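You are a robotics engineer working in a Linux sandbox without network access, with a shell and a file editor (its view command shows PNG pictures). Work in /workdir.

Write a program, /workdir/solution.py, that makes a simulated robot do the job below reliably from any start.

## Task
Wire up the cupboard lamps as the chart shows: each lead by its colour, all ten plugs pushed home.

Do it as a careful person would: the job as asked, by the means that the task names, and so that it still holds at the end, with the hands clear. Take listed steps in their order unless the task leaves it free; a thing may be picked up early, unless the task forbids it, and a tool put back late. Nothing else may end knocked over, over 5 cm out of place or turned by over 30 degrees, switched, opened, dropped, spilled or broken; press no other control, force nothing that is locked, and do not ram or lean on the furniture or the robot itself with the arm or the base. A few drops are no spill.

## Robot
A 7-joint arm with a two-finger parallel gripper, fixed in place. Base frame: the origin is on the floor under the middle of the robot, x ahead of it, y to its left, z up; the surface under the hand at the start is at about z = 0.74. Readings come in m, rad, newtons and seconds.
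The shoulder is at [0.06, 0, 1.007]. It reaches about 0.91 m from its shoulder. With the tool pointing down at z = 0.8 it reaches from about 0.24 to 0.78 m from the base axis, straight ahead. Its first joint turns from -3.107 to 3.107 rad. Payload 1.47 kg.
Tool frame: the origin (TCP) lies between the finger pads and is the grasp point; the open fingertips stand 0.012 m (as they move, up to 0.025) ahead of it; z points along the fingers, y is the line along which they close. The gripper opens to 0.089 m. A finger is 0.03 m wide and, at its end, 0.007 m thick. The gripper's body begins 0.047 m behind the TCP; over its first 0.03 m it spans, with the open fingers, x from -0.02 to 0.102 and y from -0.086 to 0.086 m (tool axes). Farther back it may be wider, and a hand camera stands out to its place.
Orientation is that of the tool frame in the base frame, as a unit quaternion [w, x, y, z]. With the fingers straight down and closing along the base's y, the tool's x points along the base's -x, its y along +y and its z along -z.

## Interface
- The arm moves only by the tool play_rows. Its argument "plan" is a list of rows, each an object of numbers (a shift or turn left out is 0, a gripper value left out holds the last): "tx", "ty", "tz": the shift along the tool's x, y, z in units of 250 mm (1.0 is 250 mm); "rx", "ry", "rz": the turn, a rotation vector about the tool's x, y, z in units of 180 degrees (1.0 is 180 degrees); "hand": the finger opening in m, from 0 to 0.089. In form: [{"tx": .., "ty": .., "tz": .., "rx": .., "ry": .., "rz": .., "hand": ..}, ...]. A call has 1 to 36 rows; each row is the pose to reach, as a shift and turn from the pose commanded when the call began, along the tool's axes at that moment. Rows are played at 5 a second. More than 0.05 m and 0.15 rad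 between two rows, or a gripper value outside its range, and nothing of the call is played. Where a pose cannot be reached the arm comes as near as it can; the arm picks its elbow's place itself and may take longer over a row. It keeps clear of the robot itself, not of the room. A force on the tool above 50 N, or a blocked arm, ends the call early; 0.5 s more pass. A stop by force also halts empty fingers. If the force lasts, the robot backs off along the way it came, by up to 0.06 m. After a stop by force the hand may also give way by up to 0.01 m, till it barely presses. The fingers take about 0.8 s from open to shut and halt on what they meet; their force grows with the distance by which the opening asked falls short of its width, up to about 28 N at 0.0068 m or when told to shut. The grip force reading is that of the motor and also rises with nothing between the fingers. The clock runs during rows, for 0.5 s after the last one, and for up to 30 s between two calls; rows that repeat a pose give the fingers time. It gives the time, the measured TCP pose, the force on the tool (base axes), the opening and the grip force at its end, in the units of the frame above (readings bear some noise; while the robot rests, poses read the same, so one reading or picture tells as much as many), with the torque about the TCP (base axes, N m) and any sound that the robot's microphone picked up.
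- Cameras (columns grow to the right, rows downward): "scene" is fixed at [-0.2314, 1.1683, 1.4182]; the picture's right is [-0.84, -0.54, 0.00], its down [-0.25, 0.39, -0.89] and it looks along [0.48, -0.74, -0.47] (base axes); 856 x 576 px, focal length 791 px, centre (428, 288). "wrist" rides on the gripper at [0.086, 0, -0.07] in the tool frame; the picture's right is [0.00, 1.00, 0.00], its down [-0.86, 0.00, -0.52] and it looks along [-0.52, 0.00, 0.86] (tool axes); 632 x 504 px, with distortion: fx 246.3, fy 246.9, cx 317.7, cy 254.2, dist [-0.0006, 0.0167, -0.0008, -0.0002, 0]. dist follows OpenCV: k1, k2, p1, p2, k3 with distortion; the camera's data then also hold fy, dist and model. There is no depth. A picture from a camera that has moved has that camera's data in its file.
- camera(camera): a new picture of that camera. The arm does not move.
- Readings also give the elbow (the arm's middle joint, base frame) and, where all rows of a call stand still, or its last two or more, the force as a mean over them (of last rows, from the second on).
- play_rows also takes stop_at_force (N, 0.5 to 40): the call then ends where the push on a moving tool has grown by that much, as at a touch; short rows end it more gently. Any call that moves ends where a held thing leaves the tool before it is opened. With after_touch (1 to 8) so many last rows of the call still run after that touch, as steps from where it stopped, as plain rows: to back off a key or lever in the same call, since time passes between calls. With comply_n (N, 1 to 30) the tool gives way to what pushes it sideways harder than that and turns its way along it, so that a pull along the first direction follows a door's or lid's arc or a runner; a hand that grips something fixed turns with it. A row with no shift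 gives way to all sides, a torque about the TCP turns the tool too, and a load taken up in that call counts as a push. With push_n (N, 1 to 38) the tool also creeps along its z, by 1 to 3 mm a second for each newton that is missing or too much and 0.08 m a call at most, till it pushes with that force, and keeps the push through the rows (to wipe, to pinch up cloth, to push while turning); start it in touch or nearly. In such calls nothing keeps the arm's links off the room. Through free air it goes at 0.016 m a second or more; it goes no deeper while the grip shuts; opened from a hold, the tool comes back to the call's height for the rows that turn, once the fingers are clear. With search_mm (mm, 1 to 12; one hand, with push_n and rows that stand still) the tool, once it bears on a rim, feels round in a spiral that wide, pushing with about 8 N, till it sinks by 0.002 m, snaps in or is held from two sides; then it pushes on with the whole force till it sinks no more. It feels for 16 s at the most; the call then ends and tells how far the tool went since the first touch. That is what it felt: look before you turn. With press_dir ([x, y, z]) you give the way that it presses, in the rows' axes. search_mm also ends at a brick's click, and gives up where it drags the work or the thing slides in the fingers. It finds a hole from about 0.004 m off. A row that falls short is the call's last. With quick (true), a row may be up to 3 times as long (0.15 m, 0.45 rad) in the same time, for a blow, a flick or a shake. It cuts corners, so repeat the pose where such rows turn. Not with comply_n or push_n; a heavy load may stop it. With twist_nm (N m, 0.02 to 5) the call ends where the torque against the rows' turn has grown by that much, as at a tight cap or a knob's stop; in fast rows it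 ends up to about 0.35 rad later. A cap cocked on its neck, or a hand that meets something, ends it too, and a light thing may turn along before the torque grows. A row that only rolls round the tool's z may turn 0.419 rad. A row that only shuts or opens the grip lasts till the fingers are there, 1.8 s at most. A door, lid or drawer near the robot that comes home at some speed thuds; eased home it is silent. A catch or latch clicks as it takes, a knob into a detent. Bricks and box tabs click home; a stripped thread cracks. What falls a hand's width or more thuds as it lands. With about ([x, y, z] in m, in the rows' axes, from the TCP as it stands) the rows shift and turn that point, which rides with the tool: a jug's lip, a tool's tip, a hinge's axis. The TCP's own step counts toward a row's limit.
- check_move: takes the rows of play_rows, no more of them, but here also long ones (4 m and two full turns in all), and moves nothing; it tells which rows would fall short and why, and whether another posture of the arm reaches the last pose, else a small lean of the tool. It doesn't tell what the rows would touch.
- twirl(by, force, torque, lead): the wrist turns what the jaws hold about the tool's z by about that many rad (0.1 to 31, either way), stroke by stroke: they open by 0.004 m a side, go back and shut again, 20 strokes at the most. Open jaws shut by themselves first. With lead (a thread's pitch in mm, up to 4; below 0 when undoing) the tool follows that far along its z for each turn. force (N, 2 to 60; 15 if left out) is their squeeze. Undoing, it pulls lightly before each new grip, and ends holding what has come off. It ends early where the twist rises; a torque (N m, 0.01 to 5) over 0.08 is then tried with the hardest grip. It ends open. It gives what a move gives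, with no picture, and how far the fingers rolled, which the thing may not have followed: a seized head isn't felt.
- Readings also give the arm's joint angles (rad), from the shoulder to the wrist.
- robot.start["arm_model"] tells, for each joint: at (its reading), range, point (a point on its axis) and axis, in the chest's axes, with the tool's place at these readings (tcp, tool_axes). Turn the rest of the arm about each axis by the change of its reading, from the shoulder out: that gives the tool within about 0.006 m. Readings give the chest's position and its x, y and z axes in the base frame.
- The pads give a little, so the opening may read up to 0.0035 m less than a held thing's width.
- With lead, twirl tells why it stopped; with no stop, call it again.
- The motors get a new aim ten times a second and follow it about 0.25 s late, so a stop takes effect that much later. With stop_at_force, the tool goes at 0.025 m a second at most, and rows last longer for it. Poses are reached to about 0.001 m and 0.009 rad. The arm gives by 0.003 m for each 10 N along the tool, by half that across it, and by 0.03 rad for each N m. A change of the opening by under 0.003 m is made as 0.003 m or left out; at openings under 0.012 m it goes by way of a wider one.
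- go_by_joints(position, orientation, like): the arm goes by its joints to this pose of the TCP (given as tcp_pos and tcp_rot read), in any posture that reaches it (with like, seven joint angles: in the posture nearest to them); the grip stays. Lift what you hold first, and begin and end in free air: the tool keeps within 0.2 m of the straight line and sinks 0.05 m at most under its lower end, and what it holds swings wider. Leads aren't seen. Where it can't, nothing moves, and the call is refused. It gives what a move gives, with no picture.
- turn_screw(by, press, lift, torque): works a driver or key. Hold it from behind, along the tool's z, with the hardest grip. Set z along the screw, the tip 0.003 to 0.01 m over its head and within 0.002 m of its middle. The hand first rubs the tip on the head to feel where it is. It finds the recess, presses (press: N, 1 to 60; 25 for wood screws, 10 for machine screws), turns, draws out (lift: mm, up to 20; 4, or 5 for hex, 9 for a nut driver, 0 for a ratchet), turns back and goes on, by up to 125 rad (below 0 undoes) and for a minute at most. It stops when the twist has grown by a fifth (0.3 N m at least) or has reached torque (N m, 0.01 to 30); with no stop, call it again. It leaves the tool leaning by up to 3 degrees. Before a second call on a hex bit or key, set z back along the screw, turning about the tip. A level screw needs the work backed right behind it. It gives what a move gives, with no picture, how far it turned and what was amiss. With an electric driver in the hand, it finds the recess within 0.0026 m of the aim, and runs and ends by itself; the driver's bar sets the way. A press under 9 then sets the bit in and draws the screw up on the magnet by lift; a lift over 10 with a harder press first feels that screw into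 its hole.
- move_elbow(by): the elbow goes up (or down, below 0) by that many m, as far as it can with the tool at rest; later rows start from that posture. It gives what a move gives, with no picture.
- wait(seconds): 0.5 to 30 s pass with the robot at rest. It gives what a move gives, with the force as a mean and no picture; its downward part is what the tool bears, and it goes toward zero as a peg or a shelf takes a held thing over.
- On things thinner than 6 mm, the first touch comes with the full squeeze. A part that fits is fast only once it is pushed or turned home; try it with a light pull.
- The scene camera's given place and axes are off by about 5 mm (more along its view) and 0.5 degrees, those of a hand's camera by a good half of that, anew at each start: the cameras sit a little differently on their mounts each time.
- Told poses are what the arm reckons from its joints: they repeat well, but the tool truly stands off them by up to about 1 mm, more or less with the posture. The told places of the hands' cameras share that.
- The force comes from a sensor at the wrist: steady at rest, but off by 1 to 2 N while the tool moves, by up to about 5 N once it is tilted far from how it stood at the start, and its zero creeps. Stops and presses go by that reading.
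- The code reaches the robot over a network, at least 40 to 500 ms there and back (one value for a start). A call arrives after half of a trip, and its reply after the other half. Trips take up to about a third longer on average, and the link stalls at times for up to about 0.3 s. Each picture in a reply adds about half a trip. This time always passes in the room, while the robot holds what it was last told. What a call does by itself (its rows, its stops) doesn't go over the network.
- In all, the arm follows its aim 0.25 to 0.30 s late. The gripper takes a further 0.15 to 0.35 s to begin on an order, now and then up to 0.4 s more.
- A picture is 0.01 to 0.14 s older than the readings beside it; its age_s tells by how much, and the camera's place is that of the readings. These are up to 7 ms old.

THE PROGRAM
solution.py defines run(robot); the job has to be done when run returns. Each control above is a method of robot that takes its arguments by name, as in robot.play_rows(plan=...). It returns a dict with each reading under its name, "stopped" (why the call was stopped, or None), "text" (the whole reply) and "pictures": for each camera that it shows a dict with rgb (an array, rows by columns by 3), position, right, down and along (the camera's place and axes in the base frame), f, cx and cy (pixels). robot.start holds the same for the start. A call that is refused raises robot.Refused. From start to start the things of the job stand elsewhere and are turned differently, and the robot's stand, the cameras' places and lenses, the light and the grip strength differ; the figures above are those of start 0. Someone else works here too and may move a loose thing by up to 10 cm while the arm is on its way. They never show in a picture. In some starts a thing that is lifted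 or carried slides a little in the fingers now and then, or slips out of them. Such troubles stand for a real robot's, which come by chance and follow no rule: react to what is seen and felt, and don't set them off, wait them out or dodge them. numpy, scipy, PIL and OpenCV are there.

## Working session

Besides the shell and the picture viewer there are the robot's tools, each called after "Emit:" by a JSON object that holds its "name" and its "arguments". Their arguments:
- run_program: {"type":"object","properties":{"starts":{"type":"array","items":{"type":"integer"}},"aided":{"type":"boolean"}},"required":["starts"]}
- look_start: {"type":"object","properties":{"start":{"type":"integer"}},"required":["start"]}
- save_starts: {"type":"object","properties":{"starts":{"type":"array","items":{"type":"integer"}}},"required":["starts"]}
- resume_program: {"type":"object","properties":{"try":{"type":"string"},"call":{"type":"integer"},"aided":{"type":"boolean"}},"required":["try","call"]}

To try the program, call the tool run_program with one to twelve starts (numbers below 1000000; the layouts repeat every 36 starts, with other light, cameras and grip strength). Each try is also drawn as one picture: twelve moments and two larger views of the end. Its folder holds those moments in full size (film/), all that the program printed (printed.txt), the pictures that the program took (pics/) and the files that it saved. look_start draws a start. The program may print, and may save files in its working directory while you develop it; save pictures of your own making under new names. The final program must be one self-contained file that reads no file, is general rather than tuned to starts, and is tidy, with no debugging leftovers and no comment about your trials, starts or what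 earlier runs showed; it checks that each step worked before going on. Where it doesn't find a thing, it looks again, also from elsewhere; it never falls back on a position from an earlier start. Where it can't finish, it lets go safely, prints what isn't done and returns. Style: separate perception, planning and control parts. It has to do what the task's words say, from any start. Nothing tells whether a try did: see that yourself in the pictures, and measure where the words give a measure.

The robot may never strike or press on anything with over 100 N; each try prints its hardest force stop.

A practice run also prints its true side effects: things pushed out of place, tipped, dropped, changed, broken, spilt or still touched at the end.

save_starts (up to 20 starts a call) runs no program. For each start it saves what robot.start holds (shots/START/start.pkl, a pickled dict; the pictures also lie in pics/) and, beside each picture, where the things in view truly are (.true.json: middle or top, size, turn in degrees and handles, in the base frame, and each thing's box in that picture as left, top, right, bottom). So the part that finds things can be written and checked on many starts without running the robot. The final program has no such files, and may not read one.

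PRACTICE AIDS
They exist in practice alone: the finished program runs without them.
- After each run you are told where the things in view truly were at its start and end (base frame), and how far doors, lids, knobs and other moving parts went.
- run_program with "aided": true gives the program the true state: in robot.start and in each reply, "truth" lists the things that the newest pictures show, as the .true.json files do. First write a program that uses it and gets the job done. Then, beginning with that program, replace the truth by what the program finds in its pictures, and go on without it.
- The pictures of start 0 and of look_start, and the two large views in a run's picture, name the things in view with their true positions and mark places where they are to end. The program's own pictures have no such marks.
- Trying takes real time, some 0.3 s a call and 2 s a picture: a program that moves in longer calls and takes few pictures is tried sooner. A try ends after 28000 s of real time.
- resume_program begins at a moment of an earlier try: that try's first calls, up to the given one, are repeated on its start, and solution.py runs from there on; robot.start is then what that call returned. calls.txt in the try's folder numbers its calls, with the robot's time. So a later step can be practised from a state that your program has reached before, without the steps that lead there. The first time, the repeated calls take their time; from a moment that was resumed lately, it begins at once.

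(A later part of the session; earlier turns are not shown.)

```bash
cd /workdir; cat src/00_head.py; cat src/70_survey.py; cat src/60_arm.py
```

```text
"""Wire up the cupboard lamps: read the chart, then plug in both ends of the five leads.

Perception finds the rail, its sockets, the chart and the plugs in wrist pictures.
Planning chooses viewpoints, grasps, the order of work and where loose ends are laid.
Control moves the arm, checks each step and repeats what did not work.
"""
from collections import Counter
from dataclasses import dataclass
from functools import cached_property, lru_cache, partial
from itertools import product

import cv2
import numpy as np
from scipy.ndimage import label, maximum_filter
from scipy.optimize import least_squares, linear_sum_assignment
from scipy.spatial.transform import Rotation

# ======================================================================================
# Dimensions of the kit (m) and geometry
# ======================================================================================

TABLE_Z = 0.74
UP = np.array([0.0, 0.0, 1.0])

# Rail frame: the origin is on the table under the first socket; x runs along the rail to the
# lamps, y into the sockets, z up.
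SOCKETS = {"power unit OUT": 0.0, "dimmer IN": 0.085, "dimmer OUT": 0.135, "splitter IN": 0.22,
           "splitter A": 0.265, "splitter B": 0.30, "splitter C": 0.335,
           "sink lamp": 0.44, "rack lamp": 0.54, "coffee lamp": 0.64}
SOCKET_HEIGHT = 0.036
RAIL_SPAN, RAIL_DEPTH, RAIL_HEIGHT, CLAMP = (-0.114, 0.706), (-0.003, 0.089), 0.018, 0.022
UNIT_DEPTH = 0.072
UNITS = ((-0.085, 0.026, 0.058), (0.065, 0.155, 0.058), (0.2, 0.361, 0.058),  # from, to, top
         (0.404, 0.476, 0.065), (0.504, 0.576, 0.065), (0.604, 0.676, 0.065))

CHART_WIDTH, CHART_LENGTH, CHART_LEAN, CHART_BASE = 0.42, 0.305, np.radians(30), 0.193

# Plug frame: the origin is in the middle of the square body; x points to the barrel's tip.
PLUG_HALF, PLUG_FRONT, PLUG_TIP, PLUG_TAIL = 0.0064, 0.014, 0.024, -0.024
LEAD_LENGTH = {"black": 0.204, "grey": 0.204, "red": 0.224, "yellow": 0.375, "blue": 0.545}
COLOURS = tuple(LEAD_LENGTH)
OPENING = 0.022  # of the empty hand


def unit(v):
    return v / np.linalg.norm(v, axis=-1, keepdims=True)


def ramp(x, low, high):
    return np.clip((x - low) / (high - low), 0.0, 1.0)


def wrap(angle):
    return (angle + np.pi) % (2 * np.pi) - np.pi


def turn(rotvec):
    return cv2.Rodrigues(np.array(rotvec, float))[0]


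def turn_between(a, b):
    """The rotation vector, in the axes of a, that takes orientation a to b."""
    return Rotation.from_matrix(a.T @ b).as_rotvec()


def between(x, low, high):
    return (x >= low) & (x <= high)


def heading(direction):
    return np.arctan2(direction[1], direction[0])


@dataclass
class Frame:
    """A place p with axes R (as columns)."""
    p: np.ndarray
    R: np.ndarray

    def __matmul__(self, other):
        return Frame(self.out(other.p), self.R @ other.R)

    def inverse(self):
        return Frame(-self.p @ self.R, self.R.T)

    def out(self, points):
        return np.asarray(points, float) @ self.R.T + self.p

    def into(self, points):
        return (np.asarray(points, float) - self.p) @ self.R

    def shifted(self, by):
        return Frame(self.p + by, self.R)

    def offset(self, shift=(0, 0, 0), rotvec=(0, 0, 0)):
        """This frame, shifted and turned along its own axes."""
        return self @ Frame(np.array(shift, float), turn(rotvec))


def level_frame(x, y, z, yaw):
    return Frame(np.array([x, y, z], float), turn([0, 0, yaw]))


@dataclass
class Box:
    frame: Frame
    low: tuple
    high: tuple

    def distance(self, points):
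        """Signed distance of points from the box."""
        local = self.frame.into(points)
        gap = np.maximum(self.low - local, local - self.high)
        return np.linalg.norm(np.maximum(gap, 0), axis=-1) + np.minimum(gap.max(axis=-1), 0)

    def corners(self):
        return self.frame.out(list(product(*zip(self.low, self.high))))

    def hit(self, origin, rays):
        """How far each ray goes till it meets the box (inf for a miss)."""
        start = self.frame.into(origin)
        near, far = 0.0, np.inf
        for axis in range(3):
            slope = rays @ self.frame.R[:, axis].astype(np.float32) + 1e-9
            a = float(self.low[axis] - start[axis]) / slope
            b = float(self.high[axis] - start[axis]) / slope
            near, far = np.maximum(near, np.minimum(a, b)), np.minimum(far, np.maximum(a, b))
        return np.where(near < far, near, np.inf)


def plug_box(frame):
    return Box(frame, (PLUG_TAIL, -PLUG_HALF, -PLUG_HALF), (PLUG_FRONT + 0.006, PLUG_HALF, PLUG_HALF))


def fingertip_z(opening):
    """How far the fingertips stand ahead of the TCP: the fingers swing on parallel links."""
    return np.sqrt(0.055 ** 2 - (opening / 2 - 0.009) ** 2) - 0.030


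def hand_parts(opening):
    """The gripper as convex parts, each given by the corners of its two end faces (tool frame)."""
    def slab(z, half_x, y_low, y_high, x=0.0):
        return [(x - half_x, y_low, z), (x + half_x, y_low, z), (x + half_x, y_high, z), (x - half_x, y_high, z)]

    y, tip = opening / 2, fingertip_z(opening)
    sections = [slab(tip, 0.015, y, y + 0.007), slab(tip - 0.036, 0.016, y, y + 0.014),
                slab(tip - 0.058, 0.017, y, y + 0.035), slab(-0.09, 0.018, 0.01, 0.062)]
    finger = [np.array(a + b) for a, b in zip(sections, sections[1:])]
    body = [slab(-0.047, 0.022, -0.035, 0.035), slab(-0.075, 0.038, -0.052, 0.052), slab(-0.30, 0.06, -0.055, 0.055)]
    camera = slab(-0.05, 0.02, -0.022, 0.022, 0.085) + slab(-0.10, 0.025, -0.022, 0.022, 0.085)
    return (finger + [part * [1, -1, 1] for part in finger]
            + [np.array(a + b) for a, b in zip(body, body[1:])] + [np.array(camera)])


class Bench:
    """What stands still: the rail, the table top and the chart, as far as they are known."""

    def __init__(self):
        self.rail = None
        self.chart = None  # level frame at the middle of the chart's foot, axes like the rail's
        self.chart_at_first = None  # where it was first found
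        self.top = ((RAIL_SPAN[0] - 0.2, -0.2), (RAIL_SPAN[1] + 0.15, 0.35))  # table, in the rail frame
        self.plugged = {}  # socket: colour of the plug in it

    def rail_boxes(self):
        if self.rail is None:
            return []
        (x0, x1), (y0, y1) = RAIL_SPAN, RAIL_DEPTH
        return ([Box(self.rail, (x0, y0, 0), (x1, y1, RAIL_HEIGHT)),
                 Box(self.rail, (x0 - CLAMP, 0.027, 0), (x1 + CLAMP, 0.06, RAIL_HEIGHT + 0.003))]
                + [Box(self.rail, (a, 0, 0), (b, UNIT_DEPTH, top)) for a, b, top in UNITS])

    def place_chart(self, frame):
        self.chart, self.chart_at_first = frame, self.chart_at_first or frame

    def chart_sheet(self):
        """The chart's face: x to the right, y up the sheet, z out of it."""
        return self.chart.offset(rotvec=(np.pi / 2 - CHART_LEAN, 0, 0))

    def chart_boxes(self):
        if self.chart is None:
            return []
        half = CHART_WIDTH / 2 + 0.005
        return [Box(self.chart_sheet(), (-half, 0, -0.03), (half, CHART_LENGTH + 0.005, 0.003)),
                Box(self.chart, (-half, 0, 0), (half, CHART_BASE, 0.01))]

    def walls(self):
        """The room beyond the table's ends, where a wall may stand."""
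        if self.rail is None:
            return []
        (left, _), (right, _) = self.top
        return [Box(self.rail, (a, -2, -1), (b, 2, 2)) for a, b in ((left - 1, left + 0.025), (right - 0.025, right + 1))]

    def boxes(self):
        plugs = [plug_box(self.seat(socket)) for socket in self.plugged]
        return self.rail_boxes() + self.chart_boxes() + self.walls() + plugs

    def table_margin(self, points):
        """How far points lie inside the table's edges."""
        local = self.rail.into(points)[..., :2]
        return np.minimum(local - self.top[0], self.top[1] - local).min(axis=-1)

    def seat(self, socket):
        """The frame of a plug that is home in this socket."""
        return self.rail.offset((SOCKETS[socket], -PLUG_FRONT, SOCKET_HEIGHT), (0, 0, np.pi / 2))


# ======================================================================================
# Control: looking
# ======================================================================================

class Eyes:
    """Takes wrist pictures from chosen places, and surveys the bench."""

    def __init__(self, arm):
        self.arm, self.bench = arm, Bench()
        self.mount = np.zeros(6)
        self.told_mounts = []

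    def snap(self):
        """A view from where the hand is."""
        picture = self.arm.picture("wrist")
        told = View(picture, self.arm.pose, self.arm.width, self.bench, self.mount).told
        self.told_mounts.append(self.arm.pose.inverse() @ told)
        in_hand = Frame(np.mean([m.p for m in self.told_mounts], axis=0),
                        Rotation.from_matrix([m.R for m in self.told_mounts]).mean().as_matrix())
        return View(picture, told @ in_hand.inverse(), self.arm.width, self.bench, self.mount)

    def travel(self, pose):
        """Take the empty hand to a pose; tells whether it got there."""
        arm = self.arm
        joints = arm.kinematics.solve(pose)
        if joints is None:
            return False
        change = np.abs(joints - arm.joints)
        if arm.elbow_strayed() or change[0] > 0.3 or change[6] > 1.0:
            self._swing_near(pose)
        if np.linalg.norm(arm.aim.p - pose.p) < 0.001 and np.linalg.norm(turn_between(arm.aim.R, pose.R)) < 0.01:
            return True
        return arm.move(*plan_travel(arm.kinematics, self.bench, arm.aim, pose), hand=OPENING)

    def _swing_near(self, pose):
        """Go by the joints to the pose or above it, if need be by way of a pose near the robot."""
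        arm, kinematics = self.arm, self.arm.kinematics

        def drawn_in(pose):
            bearing = kinematics.bearing(pose.p)
            place = kinematics.shoulder + [0.36 * np.cos(bearing), 0.36 * np.sin(bearing), -0.03]
            return Frame(place, tool_axes(kinematics.coordinates(pose)[3]))

        def swing(*goals):
            return any(swing_is_free(kinematics, self.bench, arm.joints, goal) and arm.swing_to(goal) for goal in goals)

        above = [raised(pose, TABLE_Z + height) for height in (0.125, 0.18)]
        if arm.aim.p[2] < TABLE_Z + 0.12:
            arm.move(raised(arm.aim, TABLE_Z + 0.125))
        if not swing(*above):
            if not swing(drawn_in(pose), drawn_in(arm.aim)):
                arm.move(*plan_travel(kinematics, self.bench, arm.aim, drawn_in(arm.aim)))
            swing(*above, drawn_in(pose))

    def look(self, eye, target, yaws=None):
        """A view of the target from about the eye's place, or None."""
        if yaws is None:
            yaws = [self.arm.kinematics.coordinates(self.arm.aim)[3], self.facing()]
        pose = plan_view(self.arm.kinematics, self.bench.boxes(), eye, target, yaws)
        return self.snap() if pose is not None and self.travel(pose) else None

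    def look_along(self, stations, yaws=None):
        """Views for (eye, target) pairs in the rail frame, beginning at the nearer end."""
        pairs = [self.bench.rail.out(pair) for pair in stations]
        if np.linalg.norm(pairs[-1][0] - self.arm.aim.p) < np.linalg.norm(pairs[0][0] - self.arm.aim.p):
            pairs.reverse()
        return [view for view in (self.look(eye, target, yaws) for eye, target in pairs) if view is not None]

    def facing(self):
        """The yaw that points into the sockets."""
        return heading(self.bench.rail.R[:, 1])

    def survey(self):
        """Find the rail and its sockets, the table's edges and the chart."""
        views = []
        for ahead in (0.47, 0.56, 0.38):
            views += self._look_from_above(ahead)
            self.bench.rail = None
            self.bench.rail = find_rail([view.renewed(self.mount) for view in views])
            if self.bench.rail is not None and self._measure_sockets():
                break
        else:
            raise Setback("the rail and its sockets were not found")
        views = [view.renewed(self.mount) for view in views]
        self.bench.top = find_table(views, self.bench)
        self.bench.place_chart(find_chart(views, self.bench))

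    def locate_chart(self):
        for depth in (0.06, 0.0):
            views = self.look_along([((x, depth, 0.4), (x, 0.28, 0)) for x in (0.08, 0.32, 0.56)], [self.facing()])
            chart = find_chart(views, self.bench) if views else None
            if chart is not None:
                self.bench.place_chart(chart)
                return
        raise Setback("the chart was not found")

    def read_chart(self):
        """The wiring that the chart shows."""
        for attempt, eye in enumerate([(0, 0.2, 0.3), (0, 0.3, 0.25), (0.06, 0.16, 0.33), (-0.06, 0.24, 0.26)] * 2):
            if self.bench.chart is None or attempt in (2, 4):
                self.locate_chart()
            sheet = self.bench.chart_sheet()
            view = self.look(sheet.out(eye), sheet.out([0, 0.16, 0]), [self.facing()])
            wiring = view and read_chart(view, sheet)
            if wiring:
                return wiring
        raise Setback("the chart could not be read")

    def watch_chart(self):
        """The chart's print as the fixed camera sees it now."""
        view = View(self.arm.picture("scene"), self.arm.pose, self.arm.width, self.bench, np.zeros(6))
        return chart_print(view, self.bench.chart_sheet())

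    def _look_from_above(self, ahead):
        poses = [Frame(np.array([ahead, side, TABLE_Z + 0.33]), tool_axes(0, 0, CAMERA_TILT)) for side in (0.45, 0.17, -0.11)]
        poses = [pose for pose in poses if self.arm.kinematics.solve(pose) is not None]
        if self.arm.aim.p[1] < 0.17:
            poses.reverse()
        self.arm.move(raised(self.arm.aim, TABLE_Z + 0.33), hand=OPENING)
        return [self.snap() for pose in poses if self.travel(pose)]

    def _measure_sockets(self):
        """Look at the sockets with the hand turned three ways, which also shows how the camera sits."""
        views = []
        for depth, height in ((-0.10, 0.16), (-0.12, 0.19)):
            for yaw, shift in ((1.9, -0.03), (-1.9, 0.03)):
                stations = [((x + shift, depth, height), (x, 0, SOCKET_HEIGHT)) for x in (0.07, 0.28, 0.54)]
                views += self.look_along(stations, [self.facing() + yaw, self.facing() + 0.75 * yaw])
            self.bench.rail, self.mount, sound = fit_sockets(views, self.bench.rail, self.mount)
            if sound:
                return True
        return False

    def inspect_socket(self, socket):
        """How far the plug in a socket stands out from home, seen from close by; None if it isn't there."""
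        seat = self.bench.seat(socket)
        for eye in ((-0.015, 0, 0.16), (-0.03, 0.04, 0.17)):
            view = self.look(seat.out(eye), seat.p, [self.facing()])
            gap = view and socket_gap([view], self.bench, socket)
            if gap is not None:
                return gap
        return None

    def withdraw(self):
        """Leave the open hand well above the bench."""
        self.arm.move(raised(self.arm.aim, TABLE_Z + 0.2), speed=0.025, hand=OPENING, stop_at_force=10)

    def map_front(self, shift=0.0):
        """A map of the table between the rail and the robot."""
        stations = [((x + shift, -0.04, 0.29), (x + shift, -0.11, 0)) for x in (-0.06, 0.17, 0.4, 0.63)]
        (left, front), (right, _) = self.bench.top
        return self._map(self.look_along(stations, [self.facing()]), (left, right), (front, 0.1))

    def map_back(self, shift=0.0):
        """A map of the table behind the rail."""
        self.locate_chart()
        stations = [((x + shift, 0.15, 0.3), (x + shift, 0.25, 0)) for x in (-0.02, 0.2, 0.42, 0.64)]
        (left, _), (right, back) = self.bench.top
        return self._map(self.look_along(stations, [self.facing()]), (left, right), (0.0, back))

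    def _map(self, views, x_span, y_span):
        if not views:
            raise Setback("no viewpoint could be reached")
        return TableMap(views, self.bench.rail, x_span, y_span, PLUG_HALF)


# ======================================================================================
# Control: the arm
# ======================================================================================

class Setback(Exception):
    """A step did not work; the job goes on from a new look."""


class Snag(Setback):
    """The cord of the held plug has pulled tight."""


class Arm:
    """Moves the tool to poses in the base frame and keeps track of the commanded pose."""

    ROW_TIME, MOST_ROWS = 0.2, 36

    def __init__(self, robot):
        self.robot = robot
        self.kinematics = Kinematics(robot.start)
        self.snaps = self.knocks = 0  # how often a plug was heard to snap home, and a hard force stopped the arm
        self._take(robot.start)
        self.aim = self.pose

    def _take(self, reply):
        w, x, y, z = reply["tcp_rot"]
        self.reply = reply
        self.pose = Frame(np.array(reply["tcp_pos"], float), Rotation.from_quat([x, y, z, w]).as_matrix())
        self.force = np.array(reply["ft_force"], float)
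        self.width = float(reply["width"])
        self.joints = np.array(reply["joint angles"], float)
        self.snaps += any(line.startswith("heard") and "snap" in line for line in reply["text"].splitlines())
        self.knocks += "passed its limit" in (reply["stopped"] or "")

    def holding(self):
        """Whether the fingers are shut on something as wide as a plug."""
        return between(self.width, 0.0095, 0.016)

    def holding_cord(self):
        return between(self.width, 0.0005, 0.008)

    def _play(self, poses, hand=None, free=True, **options):
        """Play one row for each pose; tells whether all of them were played and reached."""
        start, rows = self.aim, []
        for pose in poses:
            values = np.r_[start.into(pose.p) / 0.25, turn_between(start.R, pose.R) / np.pi]
            rows.append(dict(zip(("tx", "ty", "tz", "rx", "ry", "rz"), values.tolist())))
            if hand is not None:
                rows[-1]["hand"] = float(hand)
        self._take(self.robot.play_rows(plan=rows, **options))
        text = self.reply["text"]
        complete = not self.reply["stopped"] and "out of reach" not in text
        if complete:
            self.aim = poses[-1]
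            if free:
                self._reconcile()
        elif "on the row's line" in text and len(poses) > 1:
            way = np.array([start.p] + [pose.p for pose in poses])
            dense = np.concatenate([np.linspace(a, b, 20) for a, b in zip(way, way[1:])])
            nearest = np.argmin(np.linalg.norm(dense - self.pose.p, axis=1))
            self.aim = Frame(dense[nearest], poses[nearest // 20].R)
        else:
            self.aim = self.pose
        return complete

    def _reconcile(self):
        """In free air the tool stands where it is commanded to, but for a small scatter."""
        shift, rotvec = self.aim.into(self.pose.p), turn_between(self.aim.R, self.pose.R)
        trust = 1.0 if np.linalg.norm(shift) > 0.002 or np.linalg.norm(rotvec) > 0.02 else 0.25
        self.aim = self.aim.offset(trust * shift, trust * rotvec)

    def move(self, *waypoints, speed=0.2, turn_rate=0.65, hand=None, gently=False, free=True, **options):
        """Go through the waypoints (m/s, rad/s); `gently` eases in and out. Tells whether it got there."""
        poses, last = [], self.aim
        for waypoint in waypoints:
            change = self.kinematics.coordinates(waypoint) - self.kinematics.coordinates(last)
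            seconds = max(np.linalg.norm(change[:3]) / speed, np.linalg.norm(change[3:]) / turn_rate)
            if seconds > 0.02 or waypoint is waypoints[-1]:
                count = int(np.ceil(seconds * (1.6 if gently else 1.0) / self.ROW_TIME + 1e-6))
                shares = np.arange(1, count + 1) / count
                poses += self.kinematics.blend(last, waypoint, 0.5 - 0.5 * np.cos(np.pi * shares) if gently else shares)
                last = waypoint
        poses.append(poses[-1])
        while poses:
            count = 1
            while (count < min(len(poses), self.MOST_ROWS)
                   and np.linalg.norm(turn_between(self.aim.R, poses[count].R)) < 2.8):
                count += 1
            if not self._play(poses[:count], hand, free and count == len(poses), **options):
                return False
            poses = poses[count:]
        return True

    def grip(self, opening):
        self._play([self.aim], opening, free=False)

    def nudge(self, aim):
        """One short row, in touch with something."""
        self._play([aim], free=False)

    def feel_for_hole(self, direction):
        """Press lightly this way and spiral till what is held sinks in."""
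        self._play([self.aim] * 3, free=False, push_n=8, search_mm=7, press_dir=(direction @ self.aim.R).tolist())
        self.aim = self.pose

    def swing_to(self, pose):
        """Go by the joints, ending with the elbow up. Tells whether that was possible."""
        joints = self.kinematics.solve(pose)
        if joints is None:
            return False
        x, y, z, w = Rotation.from_matrix(pose.R).as_quat().tolist()
        try:
            self._take(self.robot.go_by_joints(position=pose.p.tolist(), orientation=[w, x, y, z], like=joints.tolist()))
        except self.robot.Refused:
            return False
        self.aim = self.pose if self.reply["stopped"] else pose
        return not self.reply["stopped"]

    def elbow_strayed(self):
        return abs(self.joints[2]) > 0.4

    def picture(self, camera):
        return self.robot.camera(camera=camera)["pictures"][camera]
```

```bash
cd /workdir; cat dev/ed.py; cat dev/traces.py; cat dev/hook.py; cat dev/lg.py; sed -n 1,60p runs/039_start113/printed.txt | cut -c1-200 | tail -30
```

```text
import re
def sub(path, a, b):
    s = open(path).read(); assert s.count(a) == 1, (path, a, s.count(a)); open(path, 'w').write(s.replace(a, b))
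def func(path, name, new, indent=''):
    s = open(path).read()
    m = re.search(r'^%sdef %s\(.*?(?=^%s(?:def |class |@)|^# ====|^(?:def|class) |\Z)' % (indent, name, indent), s, flags=re.S | re.M); assert m, name
    tail = '\n' * (len(m.group(0)) - len(m.group(0).rstrip('\n')))
    open(path, 'w').write(s[:m.start()] + (new.strip('\n') + tail if new else '') + s[m.end():])
HEAD, VIEW, BENCH, PLUGS, PLAN, WORK, ARM, EYES, HAND, JOB = ['/workdir/src/%s.py' % n for n in ('00_head', '10_view', '20_bench', '30_plugs', '40_plan', '50_work', '60_arm', '70_survey', '80_hand', '90_job')]

TRACES = '''
for o, n, a in [(Eyes,'read_chart',()), (None,'find_plugs',()), (Hand,'_recognise',()), (Hand,'approach',(1,)), (None,'plan_lay',(2,)), (None,'plan_landings',(2,)), (Mating,'enter',()), (Mating,'push_home',()), (Mating,'pull',(1,)), (Arm,'feel_for_hole',()), (Hand,'insert',(1,)), (Job,'step',()), (Hand,'put_down',(1,)), (Job,'check_sockets',()), (Eyes,'inspect_socket',(1,)), (Job,'press_home',(1,2)), (Job,'unplug',(1,2))]:
    _trace(o, n, a)
_steer = Mating.steer
def _steer2(self, push):
    _steer(self, push); f = self.seat.inverse() @ self.arm.pose @ self.held
    dlog('~', round(push), np.round(1000 * f.out([PLUG_TIP, 0, 0]) - [14, 0, 0], 1), np.round(self.load(), 1), 'S' * (self.arm.snaps - self.snaps))
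Mating.steer = _steer2
_lift = Hand.lift
def _lift2(self):
    _lift(self); v = self.eyes.snap(); _STATE.setdefault('held', {})[v.index] = (self.held.p, self.held.R)
Hand.lift = _lift2
_insert = Hand.insert
def _insert2(self, seat):
    v = self.eyes.snap(); _STATE.setdefault('held', {})[v.index] = (self.held.p, self.held.R)
    return _insert(self, seat)
Hand.insert = _insert2
'''

# ---- dev hook ----
import pickle as _pk, time as _tm, traceback as _tb
_LOG = open('log.txt', 'w'); _VIEWS = []; _STATE = {}
def dlog(*a):
    print(*[np.round(x, 4).tolist() if isinstance(x, np.ndarray) else (round(float(x), 4) if isinstance(x, (float, np.floating)) else x) for x in a], file=_LOG, flush=True)
class _Spy:
    def __init__(s, r): s._r = r; s.start = r.start; s.Refused = r.Refused; s.n = 0; s.truth = None
    def __getattr__(s, name):
        f = getattr(s._r, name)
        def g(**k):
            s.n += 1
            try: o = f(**k)
            except Exception as e:
                dlog('#%d' % s.n, name, 'REFUSED', e); raise
            if name == 'camera': s.truth = o.get('truth')
            else:
                ex = [l[:150] for l in o['text'].split('\n') if not l.startswith(('clock','tcp_','chest','elbow','joints allow','width','finger_f','ft_f','moment','joint ang','mean force'))]
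                dlog('  #%d' % s.n, name[:4], len(k.get('plan', [])), {a: b for a, b in k.items() if a in ('stop_at_force',)} or '', 't', o.get('clock'), o.get('tcp_pos'), 'ypr', np.round(np.degrees((Rotation.from_quat(np.roll(o['tcp_rot'], -1)) * Rotation.from_matrix(FINGERS_DOWN)).as_euler('ZYX')), 1), 'F', o.get('ft_force'), 'w', o.get('width'), 'q', np.round(o.get('joint angles', []), 1), ex or '')
            return o
        return g
_snap = Eyes.snap
def _snap2(self):
    v = _snap(self); v.index = len(_VIEWS); pic = dict(v.picture); pic['rgb'] = cv2.imencode('.png', pic['rgb'])[1]
    _VIEWS.append(dict(picture=pic, tool=(v.tool.p, v.tool.R), opening=v.opening, truth=self.arm.robot.truth, call=self.arm.robot.n)); _STATE['eyes'] = self
    dlog('  #%d view %d' % (self.arm.robot.n, v.index))
    return v
Eyes.snap = _snap2
def _save():
    e = _STATE.get('eyes')
    if e is None: return
    b = e.bench; fr = lambda f: None if f is None else (f.p, f.R)
    _pk.dump(dict(views=_VIEWS, mount=e.mount, rail=fr(b.rail), chart=fr(b.chart), top=b.top, extra={k: v for k, v in _STATE.items() if k != 'eyes'}), open('data.pkl', 'wb'))
_run = run
def run(robot):
    t = _tm.time(); c = _tm.process_time()
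    try: _run(_Spy(robot))
    except Exception:
        dlog(_tb.format_exc()); print(_tb.format_exc()[-600:])
    finally:
        dlog('real', _tm.time() - t, 'cpu', _tm.process_time() - c, 'rss', __import__('resource').getrusage(0).ru_maxrss // 1024); _save()
def _fmt(x):
    if isinstance(x, Frame): return 'F(%s ypr%s)' % (np.round(x.p, 4).tolist(), np.degrees(Rotation.from_matrix(x.R).as_euler('ZYX')).round(0).tolist())
    if isinstance(x, Plug): return '%s %s m%.2f' % (x.colour, _fmt(x.frame), x.match)
    if isinstance(x, Landing): return 'L(%s %s c%.2f)' % (x.socket, _fmt(x.frame), x.cost)
    if isinstance(x, Route): return 'R(%s %s %s)' % (x.socket, _fmt(x.wary), _fmt(x.free))
    if isinstance(x, Grasp): return 'G(%s c%.1f)' % (_fmt(x.tool), x.cost)
    if isinstance(x, (list, tuple)): return '[' + ', '.join(_fmt(y) for y in x[:12]) + ']'
    if isinstance(x, np.ndarray): return str(np.round(x, 4).tolist()) if x.size < 8 else 'arr'
    if isinstance(x, (float, np.floating)): return '%.4f' % x
    if isinstance(x, (str, int, bool, np.bool_, dict, type(None))): return str(x)
    return '_'
def _trace(owner, name, args=None):
    f = globals()[name] if owner is None else getattr(owner, name)
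    static = owner is not None and isinstance(owner.__dict__[name], staticmethod)
    def g(*a, **k):
        shown = ' '.join(_fmt(a[i]) for i in (args or ()) if i < len(a))
        try: r = f(*a, **k)
        except Setback as e:
            dlog('!', name, shown, 'SETBACK', e); raise
        dlog('>', name, shown, '->', _fmt(r)); return r
    if owner is None: globals()[name] = g
    else: setattr(owner, name, staticmethod(g) if static else g)
exec(TRACES) if 'TRACES' in globals() else None
#!/usr/bin/env python3
"""lg.py RUN [from to]: compact log view; without range a digest.  RUN may be a prefix like 014"""
import sys,re,glob,os
def short(l):
    l=re.sub(r"'stops so far[^']*',? ?",'',l); l=l.replace('the force on the tool changed by as much as was asked','force').replace("; the commanded pose now lies on the row's line, as far along as the tool got",' (line)').replace("{'stop_at_force': ",'{').replace(', ',',').replace('.0,',',').replace('.0]',']')
    l=re.sub(r'(?<![0-9])0\.','.',l)
    return l[:260]
runs=sorted(glob.glob(f'/workdir/runs/{sys.argv[1]}')) or sorted(glob.glob(f'/workdir/runs/{sys.argv[1]}_*'),key=lambda r:int(r.split('start')[-1]))
for run in runs:
  L=open(run+'/log.txt').read().split('\n')
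  if len(sys.argv)>2:
    a,b=int(sys.argv[2]),int(sys.argv[3]); n=0
    for i,l in enumerate(L):
        m=re.match(r'  #(\d+)',l)
        if m: n=int(m.group(1))
        if a<=n<=b and 'find_plugs' not in l and not (i+1<len(L) and L[i+1].startswith('~')): print(short(l))
  else:
    n=0; out=os.path.basename(run)+':'; snapped=False; t=0
    for l in L:
        m=re.match(r'  #(\d+)',l)
        if m: n=int(m.group(1))
        m=re.search(r' t ([0-9.]+) ',l)
        if m: t=m.group(1)
        if l.startswith('> approach'): out+=f" |{n} {l.split()[2][:3]}"; snapped=False
        elif l.startswith('~') and l.rstrip().endswith('S') and not snapped:
            v=re.findall(r'\[([^\]]*)\]',l); out+=' %.0fN'%-float(v[1].split(',')[0]); snapped=True
        elif l.startswith('> enter') and 'False' in l: out+=' miss'
        elif l.startswith('> feel'): out+=' feel'
        elif l.startswith('> push_home') and 'False' in l: out+=' nosnap'
        elif l.startswith('> inspect_socket'): out+=' insp('+l[17:].replace(' -> ',' ')+')'
        elif l.startswith(('> press_home','> unplug')): out+=' '+l[2:].split(' ->')[0]; snapped=False
        elif l.startswith('! step'): out+=f" !{n}"+l.split('SETBACK')[-1][:60]+'\n   '
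        elif l.startswith(('Trace','  File','*')) : out+='\n'+l
        elif l.startswith('real'): out+=f' t={t} real={float(l.split()[1]):.0f} '+' '.join(l.split()[2:]).replace(' ','=',1)
        if 'stopped' in l and 'passed its limit' in l: out+=f' HARD#{n}'
        if 'out of reach,' in l: out+=f' OOR#{n}'
        if 'heard' in l and 'snap' not in l: out+=' (%s#%d)'%(re.search(r"heard: ([^']*)",l).group(1),n)
    print(out[:2500])
Setback with blue: the pinched cord could not be moved.
Setback with blue: no plug that can be taken is in sight.
Stopping: the arm keeps meeting something that it does not see.
Not done: no plug is home in power unit OUT, dimmer IN, dimmer OUT, splitter IN, splitter A, splitter B, splitter C, sink lamp, rack lamp, coffee lamp.
```

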